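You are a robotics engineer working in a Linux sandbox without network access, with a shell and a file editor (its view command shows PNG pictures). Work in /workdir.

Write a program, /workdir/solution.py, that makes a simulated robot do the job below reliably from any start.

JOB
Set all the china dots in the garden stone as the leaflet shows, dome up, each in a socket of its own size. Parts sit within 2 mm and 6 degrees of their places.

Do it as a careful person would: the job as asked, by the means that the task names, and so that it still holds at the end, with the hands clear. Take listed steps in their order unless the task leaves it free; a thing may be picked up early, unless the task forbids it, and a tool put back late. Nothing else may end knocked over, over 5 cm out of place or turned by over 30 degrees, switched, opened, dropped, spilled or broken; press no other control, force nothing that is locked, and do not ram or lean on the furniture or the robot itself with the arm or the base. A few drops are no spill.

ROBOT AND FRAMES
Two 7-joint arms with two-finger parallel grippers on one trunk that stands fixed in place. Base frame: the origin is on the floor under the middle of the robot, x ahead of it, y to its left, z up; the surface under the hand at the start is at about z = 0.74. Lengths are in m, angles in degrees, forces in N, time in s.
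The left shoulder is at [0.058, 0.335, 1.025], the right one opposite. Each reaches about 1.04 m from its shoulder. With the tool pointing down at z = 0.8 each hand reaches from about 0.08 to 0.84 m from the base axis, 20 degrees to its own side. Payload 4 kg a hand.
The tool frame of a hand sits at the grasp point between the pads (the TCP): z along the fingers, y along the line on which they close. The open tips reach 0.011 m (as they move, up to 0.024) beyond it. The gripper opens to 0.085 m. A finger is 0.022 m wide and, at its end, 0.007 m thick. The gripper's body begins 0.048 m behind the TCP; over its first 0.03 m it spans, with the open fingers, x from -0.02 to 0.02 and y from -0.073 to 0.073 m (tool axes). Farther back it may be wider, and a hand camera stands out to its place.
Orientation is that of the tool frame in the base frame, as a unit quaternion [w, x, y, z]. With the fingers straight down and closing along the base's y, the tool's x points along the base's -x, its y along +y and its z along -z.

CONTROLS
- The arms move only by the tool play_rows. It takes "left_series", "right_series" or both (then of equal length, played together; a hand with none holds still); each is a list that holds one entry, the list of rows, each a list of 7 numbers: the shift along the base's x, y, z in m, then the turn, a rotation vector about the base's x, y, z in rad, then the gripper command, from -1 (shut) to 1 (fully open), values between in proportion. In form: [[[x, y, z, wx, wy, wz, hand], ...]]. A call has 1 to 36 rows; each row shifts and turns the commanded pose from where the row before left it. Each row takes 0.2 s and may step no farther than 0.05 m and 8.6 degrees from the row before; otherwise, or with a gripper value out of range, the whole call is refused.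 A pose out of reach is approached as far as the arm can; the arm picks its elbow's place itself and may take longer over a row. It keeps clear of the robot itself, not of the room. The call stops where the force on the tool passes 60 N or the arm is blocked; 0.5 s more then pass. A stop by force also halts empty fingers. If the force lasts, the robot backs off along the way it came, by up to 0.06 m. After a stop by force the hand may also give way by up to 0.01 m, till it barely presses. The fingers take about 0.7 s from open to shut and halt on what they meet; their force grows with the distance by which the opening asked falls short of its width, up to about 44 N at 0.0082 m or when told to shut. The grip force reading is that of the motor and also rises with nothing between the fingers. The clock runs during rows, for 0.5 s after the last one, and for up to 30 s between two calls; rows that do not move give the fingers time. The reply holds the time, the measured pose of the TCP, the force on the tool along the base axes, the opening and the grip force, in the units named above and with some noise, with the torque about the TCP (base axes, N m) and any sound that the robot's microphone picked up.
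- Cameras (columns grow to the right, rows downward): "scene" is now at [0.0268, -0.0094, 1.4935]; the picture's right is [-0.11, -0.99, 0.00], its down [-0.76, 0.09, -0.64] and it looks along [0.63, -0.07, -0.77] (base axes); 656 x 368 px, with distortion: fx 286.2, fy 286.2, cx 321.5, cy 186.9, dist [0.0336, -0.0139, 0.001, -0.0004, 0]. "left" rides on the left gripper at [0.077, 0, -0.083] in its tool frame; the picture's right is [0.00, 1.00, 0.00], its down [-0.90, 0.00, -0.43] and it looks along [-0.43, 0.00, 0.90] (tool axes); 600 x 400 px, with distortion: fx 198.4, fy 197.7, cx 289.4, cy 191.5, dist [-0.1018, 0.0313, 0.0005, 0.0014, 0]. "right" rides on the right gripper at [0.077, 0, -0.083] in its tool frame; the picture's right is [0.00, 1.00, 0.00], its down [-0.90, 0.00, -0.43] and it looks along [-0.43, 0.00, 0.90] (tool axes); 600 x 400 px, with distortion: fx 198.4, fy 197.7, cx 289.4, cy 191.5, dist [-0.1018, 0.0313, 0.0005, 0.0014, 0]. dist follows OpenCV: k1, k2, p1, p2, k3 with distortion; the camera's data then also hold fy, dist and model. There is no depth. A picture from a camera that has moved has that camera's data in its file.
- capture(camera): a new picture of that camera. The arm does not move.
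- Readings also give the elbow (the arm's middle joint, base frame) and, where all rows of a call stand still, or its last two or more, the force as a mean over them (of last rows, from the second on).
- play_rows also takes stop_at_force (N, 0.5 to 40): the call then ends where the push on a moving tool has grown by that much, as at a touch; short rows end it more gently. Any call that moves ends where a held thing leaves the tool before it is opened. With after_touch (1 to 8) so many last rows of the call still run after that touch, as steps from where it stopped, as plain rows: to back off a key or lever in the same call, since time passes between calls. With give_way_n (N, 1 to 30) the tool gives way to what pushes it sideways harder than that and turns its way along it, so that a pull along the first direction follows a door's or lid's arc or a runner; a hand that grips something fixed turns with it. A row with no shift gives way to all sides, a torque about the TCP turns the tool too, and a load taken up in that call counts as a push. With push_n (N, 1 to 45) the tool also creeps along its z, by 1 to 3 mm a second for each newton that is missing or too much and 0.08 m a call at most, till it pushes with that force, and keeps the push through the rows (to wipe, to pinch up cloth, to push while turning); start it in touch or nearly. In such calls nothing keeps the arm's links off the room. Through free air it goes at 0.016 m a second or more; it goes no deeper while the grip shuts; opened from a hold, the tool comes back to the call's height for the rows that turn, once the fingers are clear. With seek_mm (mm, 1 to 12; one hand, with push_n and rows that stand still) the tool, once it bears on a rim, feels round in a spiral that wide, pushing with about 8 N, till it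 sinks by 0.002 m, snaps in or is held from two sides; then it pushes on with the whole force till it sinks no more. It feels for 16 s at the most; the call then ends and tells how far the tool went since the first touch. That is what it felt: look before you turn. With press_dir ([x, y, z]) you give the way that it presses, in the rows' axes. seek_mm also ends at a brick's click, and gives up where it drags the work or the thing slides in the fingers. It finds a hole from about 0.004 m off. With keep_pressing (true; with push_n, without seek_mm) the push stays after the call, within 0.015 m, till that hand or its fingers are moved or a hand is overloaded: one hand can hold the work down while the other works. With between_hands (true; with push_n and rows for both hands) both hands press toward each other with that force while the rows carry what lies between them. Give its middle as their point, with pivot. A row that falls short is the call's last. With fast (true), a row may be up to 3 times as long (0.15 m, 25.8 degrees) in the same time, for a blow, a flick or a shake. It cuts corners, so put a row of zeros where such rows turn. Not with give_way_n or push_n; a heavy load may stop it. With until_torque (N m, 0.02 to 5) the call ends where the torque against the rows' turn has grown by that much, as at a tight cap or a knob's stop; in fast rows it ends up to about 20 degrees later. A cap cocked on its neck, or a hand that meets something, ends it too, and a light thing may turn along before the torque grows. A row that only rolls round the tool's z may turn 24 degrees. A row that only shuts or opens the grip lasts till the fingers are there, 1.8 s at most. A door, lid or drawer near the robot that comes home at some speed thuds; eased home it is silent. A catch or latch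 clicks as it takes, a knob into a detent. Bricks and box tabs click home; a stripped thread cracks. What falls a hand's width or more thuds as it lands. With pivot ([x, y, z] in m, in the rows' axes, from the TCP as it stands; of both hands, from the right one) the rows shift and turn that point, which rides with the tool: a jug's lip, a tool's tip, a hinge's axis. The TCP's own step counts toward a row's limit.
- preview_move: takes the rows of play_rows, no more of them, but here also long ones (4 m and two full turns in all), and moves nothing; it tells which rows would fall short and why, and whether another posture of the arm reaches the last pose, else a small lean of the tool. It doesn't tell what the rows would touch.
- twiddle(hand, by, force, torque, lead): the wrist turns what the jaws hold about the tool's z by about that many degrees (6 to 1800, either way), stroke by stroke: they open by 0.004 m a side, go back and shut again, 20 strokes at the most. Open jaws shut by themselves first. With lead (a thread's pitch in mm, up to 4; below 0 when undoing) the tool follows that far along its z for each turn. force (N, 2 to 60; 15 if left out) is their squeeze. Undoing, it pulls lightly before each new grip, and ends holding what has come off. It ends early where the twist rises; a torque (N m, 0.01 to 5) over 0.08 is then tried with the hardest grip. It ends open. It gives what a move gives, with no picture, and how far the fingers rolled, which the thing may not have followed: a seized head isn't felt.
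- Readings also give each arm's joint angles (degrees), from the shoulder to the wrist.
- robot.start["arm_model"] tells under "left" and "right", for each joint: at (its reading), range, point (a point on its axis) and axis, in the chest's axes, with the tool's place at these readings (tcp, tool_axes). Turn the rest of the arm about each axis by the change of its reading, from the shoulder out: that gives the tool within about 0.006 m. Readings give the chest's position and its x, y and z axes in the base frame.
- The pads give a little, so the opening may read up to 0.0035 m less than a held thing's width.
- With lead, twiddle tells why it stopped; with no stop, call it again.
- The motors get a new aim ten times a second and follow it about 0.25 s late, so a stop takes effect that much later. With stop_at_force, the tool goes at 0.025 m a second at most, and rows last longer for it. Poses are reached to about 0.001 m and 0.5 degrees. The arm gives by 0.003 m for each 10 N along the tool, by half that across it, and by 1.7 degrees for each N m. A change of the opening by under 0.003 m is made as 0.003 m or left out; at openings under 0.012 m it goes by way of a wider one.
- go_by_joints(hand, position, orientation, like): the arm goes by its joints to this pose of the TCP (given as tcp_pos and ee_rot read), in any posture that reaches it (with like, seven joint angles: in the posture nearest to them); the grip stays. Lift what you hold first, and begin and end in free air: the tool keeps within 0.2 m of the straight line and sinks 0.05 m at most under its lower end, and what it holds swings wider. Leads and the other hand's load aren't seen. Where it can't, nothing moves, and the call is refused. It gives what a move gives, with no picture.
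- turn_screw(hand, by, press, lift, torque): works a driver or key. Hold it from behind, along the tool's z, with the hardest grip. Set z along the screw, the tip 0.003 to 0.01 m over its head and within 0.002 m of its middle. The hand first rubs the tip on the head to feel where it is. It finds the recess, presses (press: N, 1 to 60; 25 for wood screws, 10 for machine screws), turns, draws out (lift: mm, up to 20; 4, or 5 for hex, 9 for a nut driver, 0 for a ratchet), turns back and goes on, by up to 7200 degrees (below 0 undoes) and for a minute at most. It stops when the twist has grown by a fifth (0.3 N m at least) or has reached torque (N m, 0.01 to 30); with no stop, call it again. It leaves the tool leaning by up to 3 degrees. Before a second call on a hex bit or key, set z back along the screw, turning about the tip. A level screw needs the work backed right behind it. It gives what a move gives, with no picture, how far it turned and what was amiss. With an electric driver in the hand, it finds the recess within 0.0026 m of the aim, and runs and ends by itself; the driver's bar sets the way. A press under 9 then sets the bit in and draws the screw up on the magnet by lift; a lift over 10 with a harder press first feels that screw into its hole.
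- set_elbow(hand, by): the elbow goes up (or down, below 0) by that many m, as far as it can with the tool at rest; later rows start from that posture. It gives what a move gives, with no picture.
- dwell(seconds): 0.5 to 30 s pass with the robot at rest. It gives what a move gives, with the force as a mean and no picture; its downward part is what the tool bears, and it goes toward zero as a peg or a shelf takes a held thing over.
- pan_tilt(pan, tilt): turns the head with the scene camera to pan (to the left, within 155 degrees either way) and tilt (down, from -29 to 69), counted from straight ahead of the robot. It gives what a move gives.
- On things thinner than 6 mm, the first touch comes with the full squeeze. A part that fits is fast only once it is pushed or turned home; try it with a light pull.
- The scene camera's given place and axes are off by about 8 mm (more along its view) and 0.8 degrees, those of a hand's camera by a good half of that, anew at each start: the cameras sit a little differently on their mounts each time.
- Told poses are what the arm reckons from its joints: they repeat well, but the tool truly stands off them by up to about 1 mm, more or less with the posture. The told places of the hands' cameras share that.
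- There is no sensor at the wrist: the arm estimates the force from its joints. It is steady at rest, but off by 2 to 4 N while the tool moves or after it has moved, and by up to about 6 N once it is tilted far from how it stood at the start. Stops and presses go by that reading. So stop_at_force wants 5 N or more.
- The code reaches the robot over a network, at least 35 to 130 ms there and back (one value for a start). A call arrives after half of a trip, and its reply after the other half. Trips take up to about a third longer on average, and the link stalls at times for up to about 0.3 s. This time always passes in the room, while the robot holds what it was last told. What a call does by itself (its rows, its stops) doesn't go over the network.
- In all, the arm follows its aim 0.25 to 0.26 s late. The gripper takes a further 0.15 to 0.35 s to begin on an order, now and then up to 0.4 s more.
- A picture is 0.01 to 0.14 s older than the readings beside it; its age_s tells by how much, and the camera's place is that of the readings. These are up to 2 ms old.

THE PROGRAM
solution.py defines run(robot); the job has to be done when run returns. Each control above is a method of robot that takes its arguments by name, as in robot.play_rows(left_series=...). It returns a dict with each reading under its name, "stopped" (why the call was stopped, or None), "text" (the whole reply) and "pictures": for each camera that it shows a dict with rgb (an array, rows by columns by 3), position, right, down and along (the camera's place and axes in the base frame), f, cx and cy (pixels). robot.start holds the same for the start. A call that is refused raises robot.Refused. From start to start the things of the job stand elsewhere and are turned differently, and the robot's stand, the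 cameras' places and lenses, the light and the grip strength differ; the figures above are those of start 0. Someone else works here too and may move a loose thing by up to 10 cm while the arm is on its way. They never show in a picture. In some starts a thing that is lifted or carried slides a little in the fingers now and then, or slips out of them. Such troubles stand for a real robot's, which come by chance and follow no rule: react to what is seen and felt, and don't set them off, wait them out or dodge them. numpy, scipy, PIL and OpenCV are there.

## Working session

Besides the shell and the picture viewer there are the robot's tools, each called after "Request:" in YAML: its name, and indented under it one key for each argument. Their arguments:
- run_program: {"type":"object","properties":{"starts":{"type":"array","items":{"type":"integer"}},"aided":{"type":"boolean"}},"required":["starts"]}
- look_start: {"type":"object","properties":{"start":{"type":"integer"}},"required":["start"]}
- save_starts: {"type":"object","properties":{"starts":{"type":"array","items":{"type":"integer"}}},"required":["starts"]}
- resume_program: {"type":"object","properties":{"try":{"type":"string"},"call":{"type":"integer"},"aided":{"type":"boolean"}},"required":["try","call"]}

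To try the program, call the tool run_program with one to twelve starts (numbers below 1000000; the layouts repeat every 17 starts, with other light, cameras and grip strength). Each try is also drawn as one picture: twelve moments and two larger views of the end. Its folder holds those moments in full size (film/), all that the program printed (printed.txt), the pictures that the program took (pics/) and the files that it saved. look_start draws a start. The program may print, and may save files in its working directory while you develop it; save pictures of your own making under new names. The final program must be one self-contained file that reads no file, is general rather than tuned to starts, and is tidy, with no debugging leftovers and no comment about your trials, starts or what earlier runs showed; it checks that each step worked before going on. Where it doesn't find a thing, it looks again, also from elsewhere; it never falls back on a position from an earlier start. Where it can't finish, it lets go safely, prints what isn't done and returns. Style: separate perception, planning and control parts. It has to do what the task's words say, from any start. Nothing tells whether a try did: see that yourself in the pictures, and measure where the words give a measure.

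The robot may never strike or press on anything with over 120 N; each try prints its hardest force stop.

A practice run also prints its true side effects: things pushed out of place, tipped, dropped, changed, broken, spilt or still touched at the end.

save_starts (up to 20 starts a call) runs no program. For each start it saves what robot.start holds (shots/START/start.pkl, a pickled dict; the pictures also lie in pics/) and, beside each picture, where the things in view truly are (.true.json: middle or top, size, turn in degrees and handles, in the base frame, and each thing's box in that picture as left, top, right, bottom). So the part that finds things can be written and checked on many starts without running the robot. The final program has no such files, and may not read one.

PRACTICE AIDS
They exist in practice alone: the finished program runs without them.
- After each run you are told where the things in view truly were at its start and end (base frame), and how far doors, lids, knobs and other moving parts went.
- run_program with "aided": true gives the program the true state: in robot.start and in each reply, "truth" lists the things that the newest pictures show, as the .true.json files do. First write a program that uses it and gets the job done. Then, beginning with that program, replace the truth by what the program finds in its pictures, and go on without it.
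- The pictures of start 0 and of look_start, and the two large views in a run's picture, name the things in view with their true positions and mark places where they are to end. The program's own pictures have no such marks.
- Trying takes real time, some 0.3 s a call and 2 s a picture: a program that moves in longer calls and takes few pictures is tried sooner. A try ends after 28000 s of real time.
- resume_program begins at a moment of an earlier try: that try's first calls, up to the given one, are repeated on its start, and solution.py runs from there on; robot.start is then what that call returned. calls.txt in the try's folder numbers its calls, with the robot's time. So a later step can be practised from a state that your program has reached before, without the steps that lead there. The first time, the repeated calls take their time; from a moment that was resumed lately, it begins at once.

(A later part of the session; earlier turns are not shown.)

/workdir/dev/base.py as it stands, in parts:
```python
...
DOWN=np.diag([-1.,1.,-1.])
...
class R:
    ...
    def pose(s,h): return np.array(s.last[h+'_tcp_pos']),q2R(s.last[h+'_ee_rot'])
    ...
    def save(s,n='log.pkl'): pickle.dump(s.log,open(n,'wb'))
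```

```bash
cd /workdir; cut -c1-260 runs/004_start0/printed.txt | grep -v "^\['l" | head -75; grep "^\[" runs/004_start0/printed.txt | sort | uniq -c | cut -c1-600 | head -4
```

```text
left to [0.45 0.4  1.  ] err [-0.7 -0.3  0.4] 0.11 None [-0.3, -0.1, -2.3] 0.0851 [] 2.0
right to [ 0.68 -0.1   0.93] err [ 0.  -0.3  0.6] 0.2 None [-0.2, -1.3, 0.2] 0.0851 [] 4.5
   J [8.0, 62.3, -50.3, 36.7, 42.9, 92.2, 144.5] [0.4279, -0.2859, 1.2248]
right to [ 0.71 -0.1   0.86] err [-0.4 -0.6  0. ] 0.11 None [0.9, -0.1, -0.3] 0.0851 [] 5.9
   J [9.2, 69.4, -48.0, 32.6, 44.1, 87.7, 147.1] [0.448, -0.2751, 1.1773]
right to [ 0.71 -0.18  0.83] err [-0.3  0.3  0.3] 0.38 None [0.3, -0.4, -1.1] 0.0851 [] 7.5
   J [-1.7, 68.1, -50.1, 45.6, 46.2, 80.4, 148.3] [0.4478, -0.3492, 1.1869]
right to [ 0.71 -0.02  0.83] err [-0.2  0.2 -0.6] 0.38 None [-0.6, -0.8, -1.0] 0.0851 [] 9.4
   J [21.2, 77.5, -46.3, 14.3, 44.9, 92.4, 148.2] [0.445, -0.1881, 1.1211]
right to [ 0.68 -0.1   0.88] err [ 1.  -0.4  0.8] 0.17 None [-0.4, -0.1, -0.3] 0.0851 [] 11.1
   J [5.8, 65.2, -52.5, 42.6, 46.0, 86.4, 161.8] [0.4391, -0.2992, 1.2059]
right to [ 0.68 -0.1   0.88] err [-0.2  0.2 -1. ] 0.31 None [0.3, -0.5, 0.4] 0.0851 [] 13.5
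   J [7.6, 63.1, -43.9, 43.3, 38.6, 83.8, 114.0] [0.431, -0.2881, 1.2191]
right to [ 0.68 -0.07  0.86] err [-0.1  0.6  0.2] 0.35 None [-0.1, -1.2, -0.1] 0.0851 [] 15.7
   J [12.0, 64.7, -38.5, 40.3, 34.3, 82.5, 74.0] [0.4319, -0.258, 1.208]
right to [ 0.68 -0.13  0.86] err [-0.1 10.   0.2] 27.08 None [0.0, -0.2, 0.0] 0.0851 [] 20.3
   J [-0.4, 82.1, -101.4, 47.5, 91.6, 103.6, 175.2] [0.476, -0.3461, 1.0891]
right to [ 0.68 -0.1   0.88] err [-1.  -7.9 -8.5] 20.34 None [0.4, -1.2, -1.1] 0.0851 [] 22.1
   J [18.3, 79.3, -94.6, 3.4, 91.2, 112.3, 176.2] [0.455, -0.212, 1.109]
right to [ 0.72 -0.1   0.88] err [ 0.8 -0.4 -0.2] 0.35 None [-2.2, 0.8, 0.1] 0.0851 [] 24.4
   J [-3.9, 81.0, -99.5, 64.8, 103.4, 92.6, 120.0] [0.4732, -0.3708, 1.097]
right to [ 0.68 -0.1   0.88] err [-0.2  0.5  0.5] 0.5 None [1.6, -0.8, -0.4] 0.0851 [] 26.0
right to [ 0.45 -0.45  1.  ] err [-0.7 -0.6  0.2] 0.28 None [0.7, 0.0, -0.4] 0.0851 [] 29.1
left to [ 0.68 -0.1   0.93] err [-26.9  54.1   6.7] 0.36 None [-1.0, 0.5, -2.6] 0.0851 [] 32.9
   J [31.9, 72.7, -48.4, 1.8, 47.8, 105.8, 146.6] [0.404, 0.1251, 1.1551]
left to [ 0.71 -0.1   0.86] err [-54.1  51.9  72.7] 0.67 None [-0.6, -1.8, -2.4] 0.0851 [] 33.9
   J [31.4, 72.5, -48.4, 3.6, 47.7, 104.3, 145.8] [0.405, 0.128, 1.1562]
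left to [ 0.71 -0.18  0.83] err [-54.3 128.   98.9] 0.78 None [-0.7, 0.0, -0.9] 0.0851 [] 34.8
   J [32.5, 73.5, -48.1, 1.2, 47.9, 104.9, 146.6] [0.403, 0.1201, 1.1493]
left to [ 0.71 -0.02  0.83] err [-24.2 -11.5  40.9] 0.83 None [-1.4, -1.0, -1.1] 0.0851 [] 36.1
   J [29.7, 78.1, -47.3, 1.5, 47.0, 100.1, 149.2] [0.4198, 0.133, 1.116]
left to [ 0.68 -0.1   0.88] err [ 4.2 63.2 -9.4] 18.31 None [-1.0, 0.4, -1.8] 0.0851 [] 37.1
   J [30.2, 78.2, -47.3, 1.1, 46.9, 100.0, 147.2] [0.419, 0.13, 1.1151]
left to [ 0.68 -0.1   0.88] err [ 2.5 56.1 -8.5] 27.97 None [0.8, 1.6, -2.6] 0.0851 [] 38.2
   J [30.2, 77.6, -47.2, 3.0, 46.7, 98.9, 149.6] [0.4181, 0.13, 1.1199]
left to [ 0.68 -0.07  0.86] err [-1.1 18.6  6.8] 45.06 None [-0.7, 1.5, 0.8] 0.0851 [] 42.6
   J [31.4, 78.0, -19.8, 1.1, 19.8, 99.6, 173.1] [0.414, 0.1198, 1.114]
left to [ 0.68 -0.13  0.86] err [-2.2 73.4  6.3] 87.04 None [-0.4, 1.9, -0.1] 0.0851 [] 44.0
   J [31.7, 78.0, -19.8, 1.4, 19.5, 99.0, 164.8] [0.4128, 0.119, 1.115]
left to [ 0.68 -0.1   0.88] err [ -3.   43.4 -13.7] 27.0 None [-0.7, 1.4, -0.6] 0.0851 [] 45.0
   J [31.6, 77.6, -19.8, 2.3, 19.4, 98.7, 164.1] [0.4132, 0.1199, 1.117]
left to [ 0.72 -0.1   0.88] err [-0.2 -0.2 -0.1] 0.32 None [-1.0, 0.9, -0.4] 0.0851 [] 47.0
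   J [36.3, 67.4, -6.8, 25.8, 19.2, 71.7, 138.5] [0.3761, 0.1051, 1.1869]
left to [ 0.68 -0.1   0.88] err [24.5  0.4 -0.7] 12.75 None [0.9, 0.0, -0.7] 0.0851 [] 48.7
left to [0.45 0.4  1.  ] err [-0.7  0.3 -0.4] 0.23 None [-2.5, -0.8, -1.1] 0.0851 [] 53.3
right to [ 0.68 -0.19  0.84] err [-0.4 -0.7  0.1] 0.34 None [-0.1, -1.0, -1.0] 0.0216 [] 57.0
  raw [0. 0. 0.] [ 679.6 -190.8  840.1] [ 0.11  0.23 -0.23] None [-0.2, -1.1, -0.9] 0.0216 57.8
  raw [0. 0. 0.] [ 679.6 -190.8  840.1] [ 0.11  0.23 -0.23] None [-0.1, -1.1, -0.9] 0.0216 58.6
  raw [1. 0. 0.] [ 680.9 -191.1  840.4] [ 0.11  0.23 -0.23] None [-1.2, -1.0, -0.7] 0.0216 59.5
  raw [0. 0. 0.] [ 680.8 -191.1  840.2] [ 0.11  0.23 -0.23] None [-1.1, -1.1, -0.6] 0.0216 60.3
  raw [0.3 0.  0. ] [ 680.8 -191.1  840.3] [ 0.11  0.23 -0.23] None [-1.1, -1.2, -0.7] 0.0216 61.2
  raw [0.3 0.  0. ] [ 681.8 -191.2  840.3] [ 0.11  0.23 -0.23] None [-1.4, -0.5, -0.5] 0.0216 62.0
  raw [0.3 0.  0. ] [ 681.7 -191.2  840.1] [ 0.11  0.34 -0.23] None [-1.4, -0.4, -0.5] 0.0216 62.9
  raw [0.  0.5 0. ] [ 681.9 -190.2  840.2] [ 0.11  0.23 -0.23] None [-0.8, -0.5, -1.1] 0.0216 63.8
  raw [ 0.  -0.5  0. ] [ 682.2 -190.9  839.9] [ 0.11  0.23 -0.23] None [-0.3, -0.4, -0.8] 0.0216 64.6
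  raw [ 0.  -0.5  0. ] [ 682.2 -190.8  840.1] [ 0.11  0.23 -0.23] None [-0.3, -0.5, -0.7] 0.0216 65.5
  raw [ 0.  0. -5.] [ 681.8 -191.1  834.7] [ 0.11  0.34 -0.23] None [0.4, -0.7, 0.6] 0.0216 66.3
  raw [ 0.  0. -5.] [ 682.  -190.8  830.4] [ 0.11  0.23 -0.23] None [0.3, -0.5, 1.9] 0.0216 67.2
  raw [ 0.  0. -5.] [ 682.  -191.7  824.9] [ 0.11  0.23 -0.23] None [0.4, -0.1, 1.2] 0.0216 68.0
  raw [0. 0. 0.] [ 681.9 -191.6  825.2] [ 0.11  0.23 -0.23] None [0.4, -0.1, 1.3] 0.0216 68.8
  raw [  0.   0. -40.] [ 681.7 -190.9  800.3] [ 0.11  0.34 -0.23] stopped in row 16 (right hand): the force on the tool changed by as much as was asked; the commanded pose now lies on the row's line, as far along as the tool got [-0.1, -1.0, 1.6] 0.0216 72.6
clock: 72.6
left_tcp_pos: [0.449, 0.4001, 0.9997]
left_ee_rot: [-0.001, 0.0, 1.0, 0.002]
left_contact_force: [-3.0, -0.6, -1.7]
left_moment: [-0.04, -0.48, -0.02]
left_opening: 0.0851
left_gripper_force: 0.2
left_joint angles: [-42.9, 20.0, -44.1, 97.3, 15.0, 68.8, 175.0]
left_elbow: [0.157, 0.4301, 1.4218]
right_tcp_pos: [0.6817, -0.1909, 0.8003]
right_ee_rot: [-0.003, 0.002, 1.0, 0.001]
right_contact_force: [-0.1, -1.0, 1.6]
right_moment: [0.12, 0.13, -0.01]
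right_opening: 0.0216
     20 ['largest china dot', 'largest china dot', 'large china dot', 'large china dot', 'large china dot', 'large china dot', 'medium china dot', 'medium china dot', 'medium china dot', 'medium china dot', 'small china dot', 'small china dot', 'small china dot', 'small china dot', 'smallest china dot', 'smallest china dot']
```

```bash
cd /workdir; cat > dev/ba.py <<'E'
import pickle,numpy as np,cv2
from scipy.spatial.transform import Rotation as Rot
from scipy.optimize import least_squares
from scipy.ndimage import map_coordinates
L=pickle.load(open('runs/004_start0/log.pkl','rb'))
V=[(l['cam'],l['pictures'][l['cam']]) for l in L]
def proj(p,m,P,intr=np.zeros(6)):
    A=np.array([p['right'],p['down'],p['along']]).T
    q=((P-p['position'])@A-m[:3])@Rot.from_rotvec(m[3:]).as_matrix()
    x,y=q[...,0]/q[...,2],q[...,1]/q[...,2]; r=x*x+y*y; k1,k2,p1,p2,_=p['dist']
    s=1+(k1+intr[4])*r+(k2+intr[5])*r*r
    return np.stack([(p['f']+intr[0])*(x*s+2*p1*x*y+p2*(r+2*x*x))+p['cx']+intr[2],(p['fy']+intr[1])*(y*s+p1*(r+2*y*y)+2*p2*x*y)+p['cy']+intr[3]],-1)
def ortho(p,m,z=0.777,res=0.0005):
    xs=np.arange(0.56,0.80,res); ys=np.arange(-0.29,0.09,res)
    P=np.stack(np.broadcast_arrays(xs[:,None],ys[None],z),-1); uv=proj(p,m,P).astype(np.float32)
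    return cv2.remap(p['rgb'],uv[...,0],uv[...,1],cv2.INTER_CUBIC),xs,ys
im,xs,ys=ortho(V[1][1],np.zeros(6))
g=cv2.GaussianBlur(im.astype(np.float32).mean(2),(0,0),1.5)
def blobs(mask):
    n,lab,st,c=cv2.connectedComponentsWithStats(mask.astype(np.uint8))
    return [(xs[0]+c[i,1]*.0005,ys[0]+c[i,0]*.0005,np.sqrt(st[i,4]/np.pi)*.0005) for i in range(1,n) if st[i,4]>300 and st[i,4]>0.7*st[i,2]*st[i,3] and .8<st[i,2]/st[i,3]<1.25]
discs=np.array(blobs((g>120)&(im[...,2]>0.75*im[...,0]))); print(len(discs))
C=np.array([(*d[:2],d[2]) for d in discs])
c0=C[np.argmax(C[:,2]),:2]
ring=[c for c in C if c[2]>0.024 and abs(c[1]-c0[1])>0.05]
S=[]
for c in ring:
    sg=np.sign(c[1]-c0[1])
    for a,r,R in [(0,.0128,.0445),(37,.0113,.043),(-37,.0113,.043),(72,.0098,.0415),(-72,.0098,.0415),(103,.0083,.04),(-103,.0083,.04),(131,.007,.039),(-131,.007,.039)]:
        S.append((c[0]+R*np.sin(np.radians(a)),c[1]+sg*R*np.cos(np.radians(a)),r))
S=np.array(S)
if __name__=='__main__':
    o=np.clip((im/255.)**0.5*255,0,255).astype(np.uint8).copy(); o=cv2.resize(o,None,fx=2,fy=2)
    for c in np.vstack([C,S]): cv2.circle(o,(int((c[1]-ys[0])*4000),int((c[0]-xs[0])*4000)),int(c[2]*4000),(255,0,0),1)
    cv2.imwrite('/tmp/a.png',o[:,:,::-1]); print(np.round((C-[*c0,0])*1e3,1))
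E
python3 dev/ba.py
```

```text
18
[[ -72.9   -0.4   19. ]
 [ -52.   -45.4    8.2]
 [ -52.6   44.9    8. ]
 [ -40.5  -16.8    8.5]
 [ -40.8   16.6    8.4]
 [   0.     0.    31.6]
 [  -0.9   87.    25.9]
 [   0.5  -87.1   26.1]
 [ -16.7  -40.3    8.4]
 [ -17.3   40.3    8.3]
 [  16.7  -40.     8.7]
 [  16.    40.3    8.7]
 [  39.8  -16.3    9. ]
 [  39.6   16.8    9. ]
 [  51.7  -44.5    8.6]
 [  51.    45.2    8.6]
 [  71.6    0.5   19.4]
 [  74.6 -196.2    8.4]]
```

View /tmp/a.png

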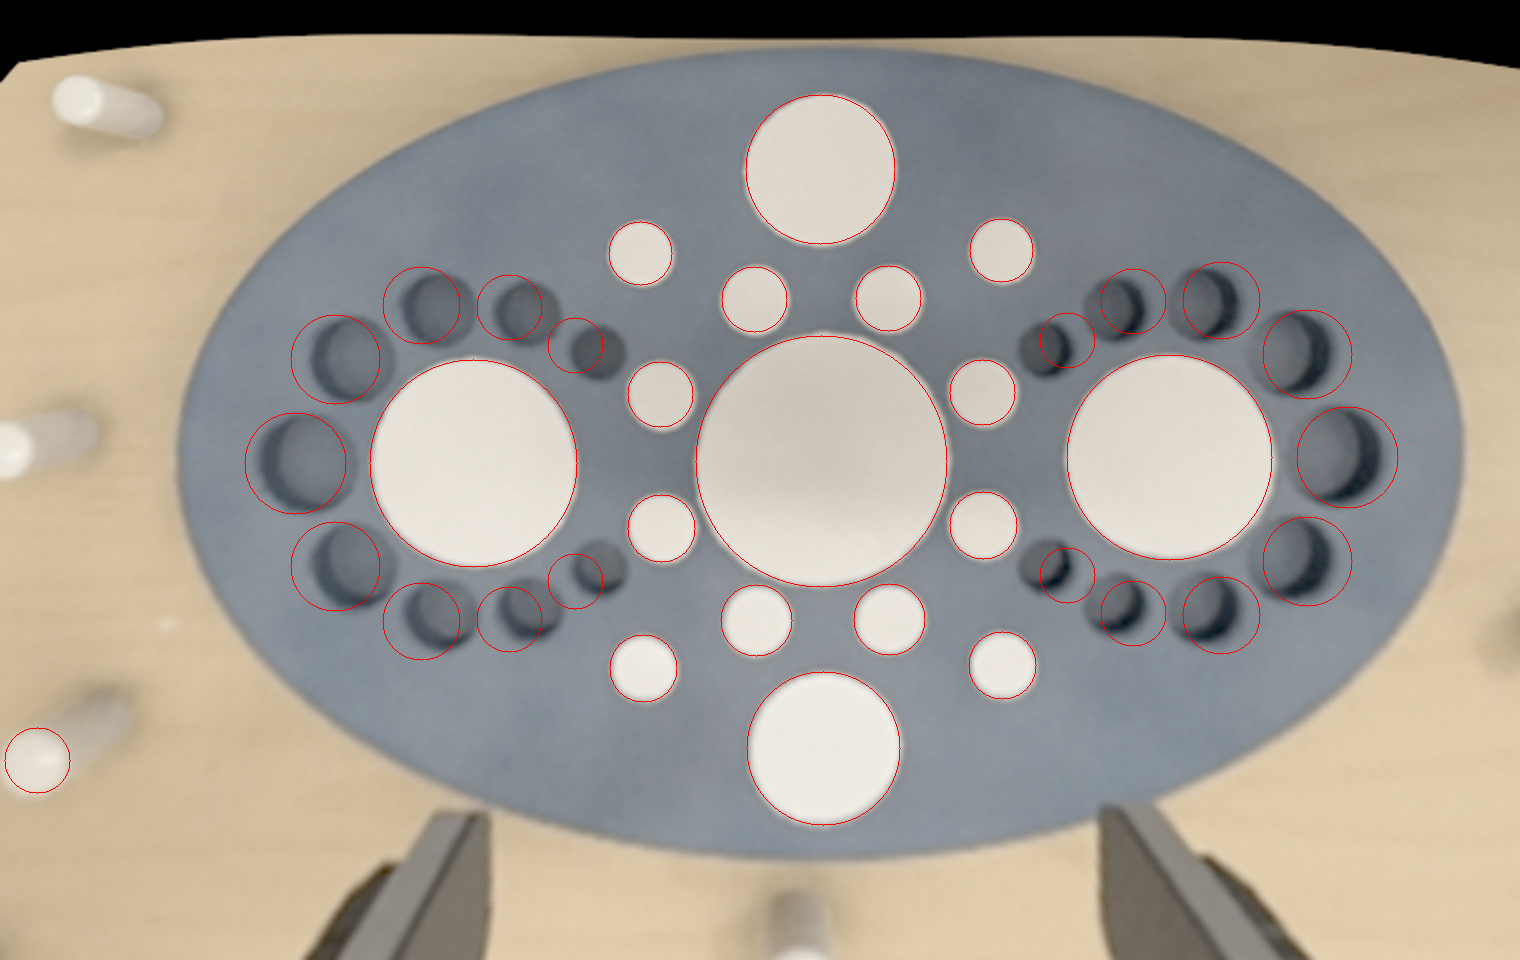

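```bash
cd /workdir; cat > dev/ba2.py <<'E'
import sys; sys.path.insert(0,'dev')
from ba import *
def model(q):
    D=[(0,0,q[0]),(q[1],0,q[2]),(-q[1],0,q[2]),(0,q[3],q[4]),(0,-q[3],q[4])]
    for sx in(1,-1):
        for sy in(1,-1): D+=[(sx*q[5],sy*q[6],q[7]),(sx*q[8],sy*q[9],q[7]),(sx*q[10],sy*q[11],q[12])]
    S=[(0,q[13],q[14]),(0,-q[13],q[14])]
    for k in range(4):
        for sx in(1,-1):
            for sy in(1,-1): S.append((sx*q[15+3*k],sy*q[16+3*k],q[17+3*k]))
    return np.array(D+S)*1e-3
q0=np.array([31.6,72,19.2,87,26,40.2,16.7,8.5,16.7,40.2,51.7,45,8.4,129.5,12.6,26,118.7,11,39,95.5,9.6,37.5,73,8.2,27.5,55.8,7])
ang=np.linspace(0,2*np.pi,48,endpoint=False)
def pts(x,dr=0):
    M=model(x[:27]); a=x[30]
    loc=np.stack([M[:,0,None]+(M[:,2,None]+dr)*np.cos(ang),M[:,1,None]+(M[:,2,None]+dr)*np.sin(ang)],-1)
    w=loc@np.array([[np.cos(a),np.sin(a)],[-np.sin(a),np.cos(a)]])+x[27:29]*1e-3
    z=np.full(w.shape[:2]+(1,),x[29]*1e-3); z[17:]+=x[51]*1e-3
    return np.concatenate([w,z],-1)
x=np.r_[q0,c0*1e3,777,0.006,np.zeros(12),np.zeros(6),0,0,0,np.zeros(6*len(V))]
def cam(x,i):
    h,p=V[i]; m=x[31:37] if h=='right' else x[37:43]
    return (m+x[52+6*i:58+6*i])*1e-3
def edges(x,rng):
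    E=[]
    for i,(h,p) in enumerate(V):
        g=(p['rgb'].astype(float).mean(2)/255)**GAM
        u=proj(p,cam(x,i),pts(x),x[43:49]); t=np.roll(u,1,1)-np.roll(u,-1,1); n=np.stack([t[...,1],-t[...,0]],-1); n/=np.linalg.norm(n,axis=-1,keepdims=True)
        n*=np.sign(np.sum(n*(u-u.mean(1,keepdims=True)),-1))[...,None]
        s=np.arange(-rng-.5,rng+.51,.25); c=u[:,:,None]+s[:,None]*n[:,:,None]
        pr=map_coordinates(g,[c[...,1],c[...,0]],order=3,mode='nearest')
        d=pr[...,4:]-pr[...,:-4]; d[:17]*=-1; k=d.argmax(-1); ok=(k>0)&(k<d.shape[-1]-1); k=np.clip(k,1,d.shape[-1]-2)
        G=lambda j:np.take_along_axis(d,(k+j)[...,None],-1)[...,0]
        off=s[2:-2][k]+.25*.5*(G(-1)-G(1))/(G(-1)-2*G(0)+G(1)-1e-12)
        ok&=(u[...,0]>5)&(u[...,0]<594)&(u[...,1]>5)&(u[...,1]<235)
        ok[:17]&=G(0)[:17]>0.08**GAM; ok[17:]&=G(0)[17:]/pr[17:].max(-1)>0.12
        E.append((u+off[...,None]*n,n,ok))
    return E
def res(x,E,w,full=False):
    P=pts(x); R=[]
    for i,(e,n,ok) in enumerate(E):
        r=np.sum((proj(V[i][1],cam(x,i),P,x[43:49])-e)*n,-1); r[:17]+=x[49]; r[17:]+=x[50]
        R.append(np.where(ok,r,np.nan) if full else r[ok])
    if full: return np.array(R)
    return np.concatenate(R+[x[31:43]*0.05,x[43:49]*w,x[51:52]*100])
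for GAM,w in ((1,100),(1,.001)):
    for rng in (6,3,2,2):
        E=edges(x,rng)
        def f(y): 
            r=res(y,E,w); r=np.sign(r)*np.sqrt(2*.09*(np.sqrt(1+r*r/.09)-1)) if 0 else r
            return np.r_[r/np.sqrt(np.sqrt(1+(r/.3)**2)),(y[52:].reshape(-1,6)*[3,3,3,2,2,2]).ravel()]
        x=least_squares(f,x,x_scale='jac',max_nfev=6).x
    np.set_printoptions(precision=2,suppress=True,linewidth=160)
    R=res(x,E,w,True)
    print('model',x[:27],'\npose',x[27:31],'\nmounts',x[31:43],'\nintr',x[43:49],'bias',x[49:52]); print('rms',np.nanmedian(np.abs(R[:,:17])),np.nanmedian(np.abs(R[:,17:])))
    print(x[52:].reshape(-1,6).std(0))
print(x[52:].reshape(-1,6))
pickle.dump(x,open('dev/ba.pkl','wb'))
acc=0
for i in range(10):
    xs=np.arange(-.06,.06,.000125); ys=np.arange(-.15,-.03,.000125); a=x[30]
    X,Y=np.meshgrid(xs,ys,indexing='ij'); P=np.stack([x[27]*1e-3+X*np.cos(a)-Y*np.sin(a),x[28]*1e-3+X*np.sin(a)+Y*np.cos(a),X*0+x[29]*1e-3],-1)
    uv=proj(V[i][1],cam(x,i),P,x[43:49]).astype(np.float32); o=cv2.remap(V[i][1]['rgb'],uv[...,0],uv[...,1],cv2.INTER_CUBIC)
    if i==2: o2=np.clip(o*2.5,0,255).astype(np.uint8)
for c in model(x[:27]):
    for t in ang: cv2.circle(o2,(int((c[1]+c[2]*np.sin(t)+.15)*8000),int((c[0]+c[2]*np.cos(t)+.06)*8000)),1,(255,0,0),-1)
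cv2.imwrite('/tmp/a.png',o2[:,:,::-1])
E
time python3 dev/ba2.py
```

```text
18
model [ 31.73  72.53  18.82  87.24  25.72  40.23  16.73   8.48  16.66  40.33  52.05  45.19   7.97 129.18  12.59  25.89 118.01  10.86  38.28  96.21   9.36  37.06
  73.83   8.16  27.1   56.45   7.06] 
pose [672.   -88.82 778.36   0.01] 
mounts [ -5.18  -3.28  -3.2   -7.46   3.18   2.1    1.68  -6.35   1.01 -25.11  -3.52 -21.22] 
intr [ 0. -0. -0.  0. -0.  0.] bias [ 0.09 -0.07 -0.99]
rms 0.186255045176917 0.2692995410973587
[0.39 0.3  0.26 0.13 0.29 0.23]
model [ 31.48  72.23  18.7   86.66  25.57  40.03  16.61   8.39  16.56  40.09  51.79  44.89   7.89 128.5   12.46  25.85 117.39  10.75  38.24  95.71   9.25  36.98
  73.43   8.07  27.02  56.13   6.96] 
pose [672.18 -89.13 777.56   0.  ] 
mounts [-5.41 -4.3  -2.49 -9.8   0.23  6.9   1.72  1.1  -5.78 -1.18  9.96 -0.78] 
intr [ 0.9   1.25 -0.56 -0.18 -0.    0.  ] bias [ 0.14  0.05 -1.14]
rms 0.1322485053966816 0.19571070745303568
[0.16 0.28 0.11 0.13 0.12 0.22]
[[-0.22 -0.2   0.05  0.07 -0.13  0.07]
 [ 0.04  0.    0.01  0.02  0.   -0.04]
 [-0.13 -0.16  0.12 -0.   -0.1  -0.07]
 [-0.32  0.21 -0.2  -0.21 -0.13  0.52]
 [-0.12 -0.2  -0.01  0.08 -0.14  0.02]
 [ 0.19  0.09  0.06  0.04  0.04  0.3 ]
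 [ 0.21  0.31  0.04 -0.06  0.03  0.35]
 [ 0.1  -0.06  0.09  0.03  0.07 -0.42]
 [ 0.01  0.33 -0.07 -0.17  0.01 -0.3 ]
 [ 0.24 -0.33 -0.07  0.2   0.34 -0.42]
 [ 0.25  0.23  0.06 -0.16  0.18 -0.09]
 [ 0.2   0.11 -0.05 -0.08  0.13 -0.12]
 [-0.02  0.09  0.06 -0.06 -0.   -0.14]
 [-0.05  0.12  0.02 -0.05 -0.09  0.05]
 [-0.02  0.22  0.01 -0.11 -0.01  0.06]
 [ 0.03  0.07 -0.02 -0.03 -0.01 -0.01]
 [-0.21 -0.62 -0.07  0.27 -0.08  0.07]
 [-0.08 -0.42  0.1   0.19 -0.02  0.05]
 [-0.21 -0.35 -0.3   0.17 -0.12  0.07]
 [ 0.11  0.55  0.2  -0.15  0.04  0.06]]
real	0m34.693s
user	0m46.430s
sys	0m2.450s
```

View /tmp/a.png

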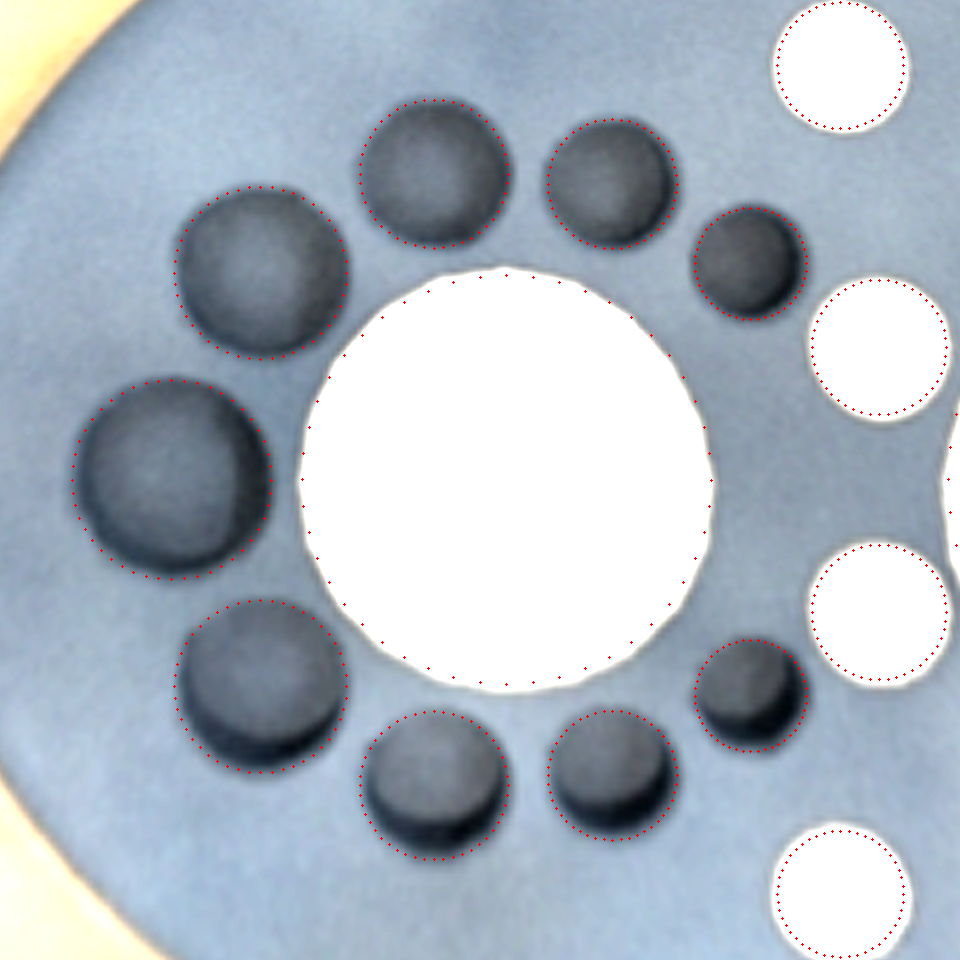

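```bash
cd /workdir; python3 - <<'E'
s=open('dev/ba2.py').read()
a=s.index("for GAM,w in"); b=s.index("    np.set_printoptions")
s=s[:a]+'''for GAM,w in ((1,100),(1,.001),(2.2,100),(1,100)):
    for rng in (8,8,6,4,3,2,2,2):
        E=edges(x,rng)
        f=lambda y: np.r_[res(y,E,w),(y[52:].reshape(-1,6)*[3,3,3,4,4,4]).ravel()]
        r=f(x); J=np.array([(f(x+1e-4*e)-r)/1e-4 for e in np.eye(len(x))]).T; n=sum(e[2].sum() for e in E); d=np.zeros(len(x))
        for it in range(6):
            W=np.ones(len(r)); W[:n]=1/(1+((r+J@d)[:n]/(.15*rng))**2)
            d=-np.linalg.solve(J.T@(J*W[:,None]),J.T@(W*r))
        x=x+d
'''+s[b:]
s=s.replace("x[51:52]*100","x[51:52]*1").replace("print(x[52:].reshape(-1,6))\n","")
open('dev/ba2.py','w').write(s)
E
time python3 dev/ba2.py
```

```text
18
model [ 31.53  72.36  18.75  86.77  25.62  40.09  16.64   8.41  16.59  40.16  51.88  44.97   7.9  128.77  12.44  25.91 117.64  10.72  38.32  95.9    9.22  37.05
  73.57   8.04  27.07  56.24   6.93] 
pose [672.14 -89.19 777.45   0.  ] 
mounts [-5.15 -3.83 -1.79 -8.02  1.2   6.04  1.96  1.66 -5.05  0.81 11.71 -1.54] 
intr [-0.  0. -0. -0. -0.  0.] bias [ 0.13  0.09 -1.23]
rms 0.13139589504799715 0.1934058445370451
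[0.19 0.33 0.15 0.04 0.04 0.07]
model [ 31.48  72.21  18.7   86.59  25.56  40.01  16.6    8.39  16.56  40.08  51.77  44.88   7.89 128.5   12.42  25.85 117.39  10.7   38.24  95.71   9.21  36.97
  73.42   8.03  27.02  56.13   6.92] 
pose [672.18 -89.14 777.68   0.  ] 
mounts [ -5.4   -4.12  -2.68 -10.51   0.37   6.84   1.7    1.25  -5.98  -2.16  10.18  -0.89] 
intr [ 1.05  1.35 -0.51  0.12 -0.    0.  ] bias [ 0.13  0.08 -1.22]
rms 0.13184152312731792 0.19234340324558272
[0.18 0.3  0.11 0.04 0.03 0.06]
model [ 31.45  72.29  18.67  86.73  25.59  40.07  16.62   8.34  16.58  40.13  51.85  44.92   7.84 128.77  13.35  25.9  117.59  11.63  38.29  95.86  10.16  37.04
  73.54   8.98  27.06  56.21   7.86] 
pose [672.18 -89.17 777.43   0.  ] 
mounts [-4.96 -4.01 -1.6  -9.12  0.42  4.72  2.15  1.2  -4.85 -1.16 10.87 -3.09] 
intr [-0.  0. -0. -0. -0.  0.] bias [-0.05 -0.33 -0.4 ]
rms 0.13496607965422822 0.19245805616511616
[0.22 0.31 0.13 0.04 0.04 0.06]
model [ 31.53  72.36  18.75  86.77  25.62  40.09  16.64   8.41  16.59  40.16  51.88  44.97   7.9  128.77  12.44  25.91 117.64  10.72  38.32  95.9    9.22  37.05
  73.57   8.04  27.07  56.24   6.93] 
pose [672.14 -89.19 777.45   0.  ] 
mounts [-5.15 -3.83 -1.79 -8.02  1.2   6.04  1.96  1.66 -5.05  0.81 11.71 -1.54] 
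intr [-0.  0. -0. -0. -0.  0.] bias [ 0.13  0.09 -1.23]
rms 0.13139589368709226 0.19340575677795058
[0.19 0.33 0.15 0.04 0.04 0.07]
real	0m27.373s
user	0m35.042s
sys	0m0.710s
```

```bash
cd /workdir; python3 -c "
import pickle;x=pickle.load(open('dev/ba.pkl','rb'));print(x[27:31])"; cat > dev/e3.py <<'E'
def run(robot):
    a=R(robot); h='right'
    def cap(tag=''):
        r=a.cap(h,tag); r['state']={k:v for k,v in a.last.items() if k!='pictures'}
    def raw(rows,**kw):
        a.last=robot.play_rows(**{h+'_series':[[[float(x) for x in r] for r in rows]]},**kw)
        p,Rm=a.pose(h); return p,a.last['stopped'] is not None,a.last[h+'_contact_force'],a.last[h+'_opening']
    def mv(p,g=None,hold=1):
        p0,R0=a.pose(h)
        if g is not None: a.g[h]=g
        d=np.array(p)-p0; n=int(max(1,np.ceil(np.linalg.norm(d)/.04))); w=Rot.from_matrix(DOWN@R0.T).as_rotvec()*(n>1)
        return raw([[*(d/n),*(w/n),a.g[h]]]*n+[[0]*6+[a.g[h]]]*hold)
    mv([0.615+.077,-0.384,0.81],g=-0.1); cap('above')
    mv([0.615,-0.384,0.81]); cap('hover')
    print(mv([0.615,-0.384,0.749+0.024+0.010])); cap('open')
    print(raw([[0]*6+[-1]]),a.last['right_gripper_force']); a.g[h]=-1; cap('shut')
    print(raw([[0]*6+[-1]]*2),a.last['right_gripper_force'])
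    mv([0.615,-0.384,0.83]); cap('lift')
    ya=0.0047
    s=np.array([0.67214,-0.08919])+np.array([[np.cos(ya),-np.sin(ya)],[np.sin(ya),np.cos(ya)]])@[-0.0259,-0.1176]
    zt=0.7765+0.034
    mv([*s,0.83])
    for ax in (1,0):
        for o in (-2.5,-2,-1.5,-1,-.5,0,.5,1,1.5,2,2.5):
            t=s.copy(); t[ax]+=o*1e-3
            p=mv([*t,zt+.003])[0]
            if o in(0,2.5): cap(f'pre{ax}{o}')
            r=raw([[0,0,-.002,0,0,0,-1]]*8,stop_at_force=6)
            if o in(0,2.5): cap(f'post{ax}{o}')
            print(ax,o,'pre',np.round((p-[*s,zt])*1e3,1),'post',np.round((r[0]-[*s,zt])*1e3,1),r[1:])
            mv([*r[0][:2],zt+.003])
    mv([*s,zt+.003]); print(raw([[0,0,-.002,0,0,0,-1]]*8,stop_at_force=15)); print(a.last['text'][-300:])
    print(raw([[0]*6+[(0.027/.085)*2-1]])); a.g[h]=(0.027/.085)*2-1; cap('rel')
    mv([*s,0.84]); cap('done')
    a.save()
E
cat dev/base.py dev/e3.py > solution.py
```

```text
[ 6.72140503e+02 -8.91941868e+01  7.77450569e+02  1.63179019e-03]
```

Request:
run_program:
  starts: [0]

```text
start 0: the program ran to its end; ended at 107 s after 92 calls; force stops 0; side effects: none; picture: runs/005_start0/film.png
truly, at the start (base frame, m): largest china dot middle [0.825, 0.231, 0.76], turned 19.0 degrees; largest china dot middle [0.64, -0.514, 0.751], turned 5.0 degrees; large china dot middle [0.632, 0.305, 0.76], turned -92.0 degrees; large china dot middle [0.816, -0.097, 0.76], turned 9.0 degrees; large china dot middle [0.724, -0.52, 0.75], turned -7.0 degrees; large china dot middle [0.615, -0.384, 0.76], turned -91.0 degrees; medium china dot middle [0.754, -0.299, 0.76], turned -101.0 degrees; medium china dot middle [0.584, -0.501, 0.751], turned 76.0 degrees; medium china dot middle [0.729, 0.124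, 0.76], turned -90.0 degrees; medium china dot middle [0.704, 0.332, 0.749], turned -176.0 degrees; small china dot middle [0.738, -0.461, 0.76], turned -113.0 degrees; small china dot middle [0.671, -0.306, 0.76], turned -90.0 degrees; small china dot middle [0.576, 0.18, 0.76], turned -104.0 degrees; small china dot middle [0.487, -0.023, 0.751], turned 161.0 degrees; smallest china dot middle [0.579, -0.285, 0.759], turned 30.0 degrees; smallest china dot middle [0.769, 0.194, 0.759], turned -136.0 degrees
truly, at the end (base frame, m): largest china dot middle [0.825, 0.231, 0.76], turned 19.0 degrees; largest china dot middle [0.64, -0.514, 0.751], turned 5.0 degrees; large china dot middle [0.632, 0.305, 0.76], turned -92.0 degrees; large china dot middle [0.816, -0.097, 0.76], turned 9.0 degrees; large china dot middle [0.724, -0.52, 0.75], turned -7.0 degrees; large china dot middle [0.644, -0.209, 0.783], turned -86.0 degrees; medium china dot middle [0.754, -0.299, 0.76], turned -101.0 degrees; medium china dot middle [0.584, -0.501, 0.751], turned 76.0 degrees; medium china dot middle [0.729, 0.124, 0.76], turned -90.0 degrees; medium china dot middle [0.704, 0.332, 0.749], turned -176.0 degrees; small china dot middle [0.738, -0.461, 0.76], turned -113.0 degrees; small china dot middle [0.671, -0.306, 0.76], turned -90.0 degrees; small china dot middle [0.576, 0.18, 0.76], turned -104.0 degrees; small china dot middle [0.487, -0.023, 0.751], turned 161.0 degrees; smallest china dot middle [0.579, -0.285, 0.759], turned 30.0 degrees; smallest china dot middle [0.769, 0.194, 0.759], turned -136.0 degrees
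(array([ 0.6146, -0.3843,  0.782 ]), False, [-0.4, 0.4, -0.1], 0.0381)
(array([ 0.6148, -0.3835,  0.7818]), False, [-0.5, 0.2, -0.1], 0.0203) 44.0
(array([ 0.6148, -0.3835,  0.7818]), False, [-0.4, 0.2, -0.1], 0.0203) 44.1
1 -2.5 pre [-0.8 -2.1  3.1] post [-0.8 -0.9 -8.7] (True, [0.6, 1.2, 1.0], 0.0203)
1 -2 pre [-0.5 -1.7  2.6] post [-0.7 -0.7 -2.8] (True, [-0.2, -0.2, -1.4], 0.0203)
1 -1.5 pre [ 0.  -1.6  3.4] post [-0.6 -0.8 -2.5] (True, [-0.9, 0.6, -0.3], 0.0203)
1 -1 pre [ 0.2 -1.8  2.9] post [-0.2 -0.5 -2.4] (True, [-0.7, 0.0, 0.1], 0.0203)
1 -0.5 pre [-0.6 -0.2  2.7] post [-0.4 -0.4 -2.5] (True, [-0.9, -0.7, 0.6], 0.0203)
1 0 pre [-0.3 -0.2  2.8] post [-0.1 -0.4 -2.5] (True, [-0.7, 1.1, 0.6], 0.0203)
1 0.5 pre [0.2 0.  3.5] post [ 0.1  0.  -2.2] (True, [0.4, -0.3, -0.4], 0.0203)
1 1 pre [0.1 1.3 2.7] post [-0.2  0.5 -1.7] (True, [0.1, -0.1, 0.2], 0.0203)
1 1.5 pre [0.  2.1 2.8] post [ 0.1  1.9 -0.9] (True, [0.0, -0.5, 0.0], 0.0203)
1 2 pre [0.3 2.9 2.9] post [ 0.3  2.7 -0.5] (True, [-0.7, -1.4, 0.9], 0.0203)
1 2.5 pre [-0.2  1.5  2.8] post [-0.1  0.9 -1.7] (True, [0.8, -0.9, 1.0], 0.0203)
0 -2.5 pre [-2.5 -0.3  2.8] post [-1.4 -0.3 -8.6] (True, [-0.1, -1.0, 2.4], 0.0203)
0 -2 pre [-2.1 -0.3  3.4] post [-1.6 -0.2 -8.4] (True, [0.7, -0.1, 0.9], 0.0203)
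0 -1.5 pre [-1.7 -0.2  3.1] post [-1.4  0.1 -8.4] (True, [1.0, 0.0, 0.8], 0.0203)
0 -1 pre [-1.6  0.2  2.8] post [-1.  -0.1 -2.8] (True, [-0.4, 0.1, 0.4], 0.0203)
0 -0.5 pre [-0.9  0.   2.8] post [-0.2  0.3 -2.1] (True, [-0.8, -2.0, -0.1], 0.0203)
0 0 pre [-0.1  0.2  2.7] post [ 0.1 -0.2 -2.1] (True, [-0.6, -1.5, 0.4], 0.0203)
0 0.5 pre [0.8 0.3 3. ] post [ 0.6 -0.2 -1.5] (True, [-1.1, -0.8, -0.1], 0.0203)
0 1 pre [ 0.6 -0.3  2.6] post [ 0.7 -0.1 -1.5] (True, [0.1, -0.3, 0.6], 0.0203)
0 1.5 pre [1.  0.  3.1] post [ 1.7  0.2 -0.9] (True, [-0.4, -1.1, 0.5], 0.0203)
0 2 pre [1.5 0.2 3.1] post [ 1.7  0.3 -0.8] (True, [-2.4, -0.4, -0.7], 0.0203)
0 2.5 pre [ 2.9 -1.   2.7] post [ 2.9 -0.6 -0.8] (True, [-0.4, -0.8, 0.7], 0.0203)
(array([ 0.6471, -0.2065,  0.8086]), True, [0.8, -0.7, 0.3], 0.0203)
0]
chest position: [-0.0001, -0.0001, 1.0248]
chest axes: [[1.0, 0.0, 0.0], [0.0, 1.0, 0.0], [0.0, 0.0, 1.0]]
head pan, tilt: [-6.5, 50.3]
stopped in row 8 (right hand): the force on the tool changed by as much as was asked; the commanded pose now lies on the row's line, as far along as the tool got
(array([ 0.6473, -0.2064,  0.8087]), False, [1.6, -0.2, 0.0], 0.0272)
```

```bash
cd /workdir; python3 - <<'E'
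import pickle,numpy as np,cv2
L=pickle.load(open('runs/005_start0/log.pkl','rb'))
print([l['tag'] for l in L])
def crop(i,u=299,v=225,r=40,s=400):
    return cv2.resize(L[i]['pictures']['right']['rgb'][max(0,v-r):v+r,max(0,u-r):u+r],(s,s),interpolation=cv2.INTER_CUBIC)
a=np.hstack([crop(0,v=100),crop(1,v=210),crop(2,v=240),crop(3,v=240)])
b=np.hstack([crop(4,v=240),crop(5,v=240),crop(6,v=240),crop(14,v=200)])
cv2.imwrite('/tmp/a.png',np.clip(np.vstack([a,b])[:,:,::-1]*1.3,0,255).astype(np.uint8))
E
```

```text
['above', 'hover', 'open', 'shut', 'lift', 'pre10', 'post10', 'pre12.5', 'post12.5', 'pre00', 'post00', 'pre02.5', 'post02.5', 'rel', 'done']
```

View /tmp/a.png

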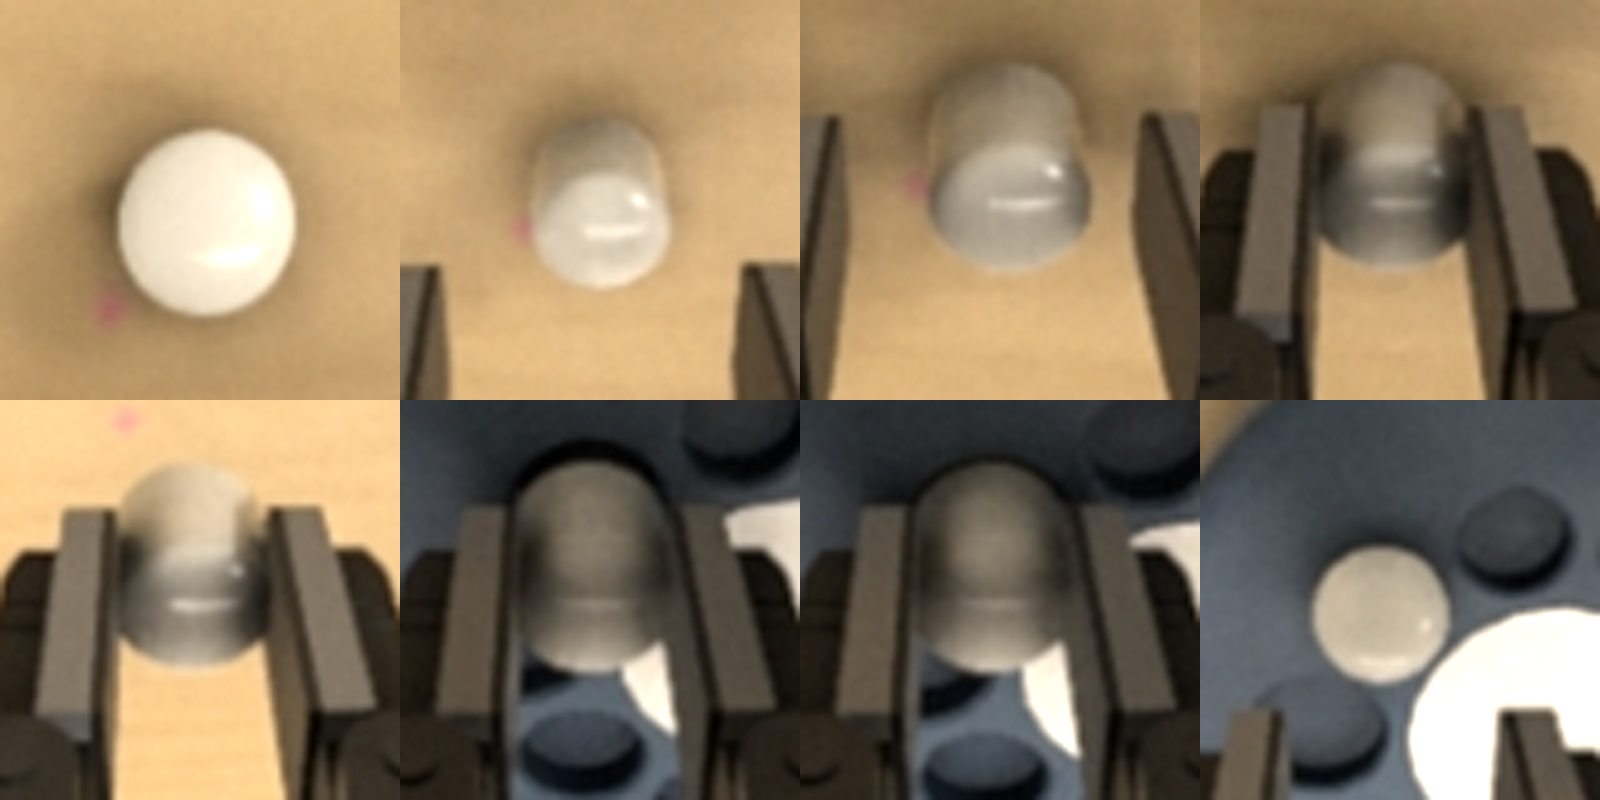

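```bash
cd /workdir; cat > dev/lay.py <<'E'
import sys; sys.path.insert(0,'dev')
import pickle,numpy as np,cv2
from scipy.spatial.transform import Rotation as Rot
exec(open('dev/ba.py').read().split("def ortho")[0].split("V=[")[1].split('\n',1)[1])
def ortho(p,xs,ys,z,c=(0,0),a=0):
    X,Y=np.meshgrid(xs,ys,indexing='ij');P=np.stack([c[0]+X*np.cos(a)-Y*np.sin(a),c[1]+X*np.sin(a)+Y*np.cos(a),X*0+z],-1)
    uv=proj(p,np.zeros(6),P).astype(np.float32); return cv2.remap(p['rgb'],uv[...,0],uv[...,1],cv2.INTER_CUBIC)
O=[]
for s in range(17):
    p=pickle.load(open(f'shots/{s}/start.pkl','rb'))['pictures']['scene']
    xs=np.arange(.3,1.,.002);ys=np.arange(-.45,.45,.002)
    o=ortho(p,xs,ys,.777).astype(float); m=((o[...,2]+1)/(o[...,0]+1)>1.12)&(o.sum(2)>60)
    m=cv2.morphologyEx(m.astype(np.uint8),cv2.MORPH_OPEN,np.ones((3,3)))
    cs,_=cv2.findContours(m,cv2.RETR_EXTERNAL,cv2.CHAIN_APPROX_NONE); c=max(cs,key=cv2.contourArea)
    h=np.zeros_like(m); cv2.fillConvexPoly(h,cv2.convexHull(c),1); h=cv2.erode(h,np.ones((7,7)))
    w=(o.mean(2)>0.6*np.percentile(o.mean(2)[h>0],95))&(h>0); i,j=np.nonzero(w); P=np.c_[xs[i],ys[j]]
    c0=P.mean(0); e,v=np.linalg.eigh(np.cov(P.T)); v=v[:,1]*np.sign(v[1,1]); a=np.arctan2(-v[0],v[1])
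    print(s,np.round(c0,3),round(np.degrees(a),1),np.round(cv2.fitEllipse(c)[1]))
    O.append(ortho(p,np.arange(.45,-.55,-.002),np.arange(.8,-.9,-.002),.745,c0,a))
O=np.array(O); M=np.median(O,0).astype(np.uint8); M=cv2.resize(M,None,fx=2,fy=2)
for y in np.arange(-.8,.81,.2): cv2.line(M,(int((.8-y)*1000),0),(int((.8-y)*1000),1000),(0,255,0),1)
for x in np.arange(-.4,.41,.2): cv2.line(M,(0,int((.45-x)*1000)),(1700,int((.45-x)*1000)),(0,255,0),1)
cv2.imwrite('/tmp/a.png',M[:,:,::-1])
E
python3 dev/lay.py
```

```text
0 [ 0.683 -0.103] 0.1 [ 98. 157.]
1 [0.622 0.033] -0.7 [ 98. 159.]
2 [ 0.565 -0.051] 0.1 [ 98. 158.]
3 [ 0.557 -0.083] 0.4 [ 97. 158.]
4 [0.634 0.021] -1.7 [105. 165.]
5 [0.606 0.062] -0.0 [103. 159.]
6 [0.583 0.073] -0.1 [ 99. 162.]
7 [0.647 0.006] -2.1 [ 99. 160.]
8 [ 0.57  -0.043] 0.4 [ 96. 157.]
9 [0.6  0.01] -0.3 [ 93. 155.]
10 [ 0.636 -0.023] -2.4 [ 98. 159.]
11 [ 0.568 -0.03 ] -0.6 [ 93. 144.]
12 [ 0.614 -0.119] -26.0 [ 87. 131.]
13 [0.541 0.008] 0.1 [ 90. 138.]
14 [ 0.572 -0.084] 1.7 [ 96. 160.]
15 [ 0.635 -0.084] 0.8 [ 98. 159.]
16 [0.619 0.015] -1.2 [ 95. 155.]
```

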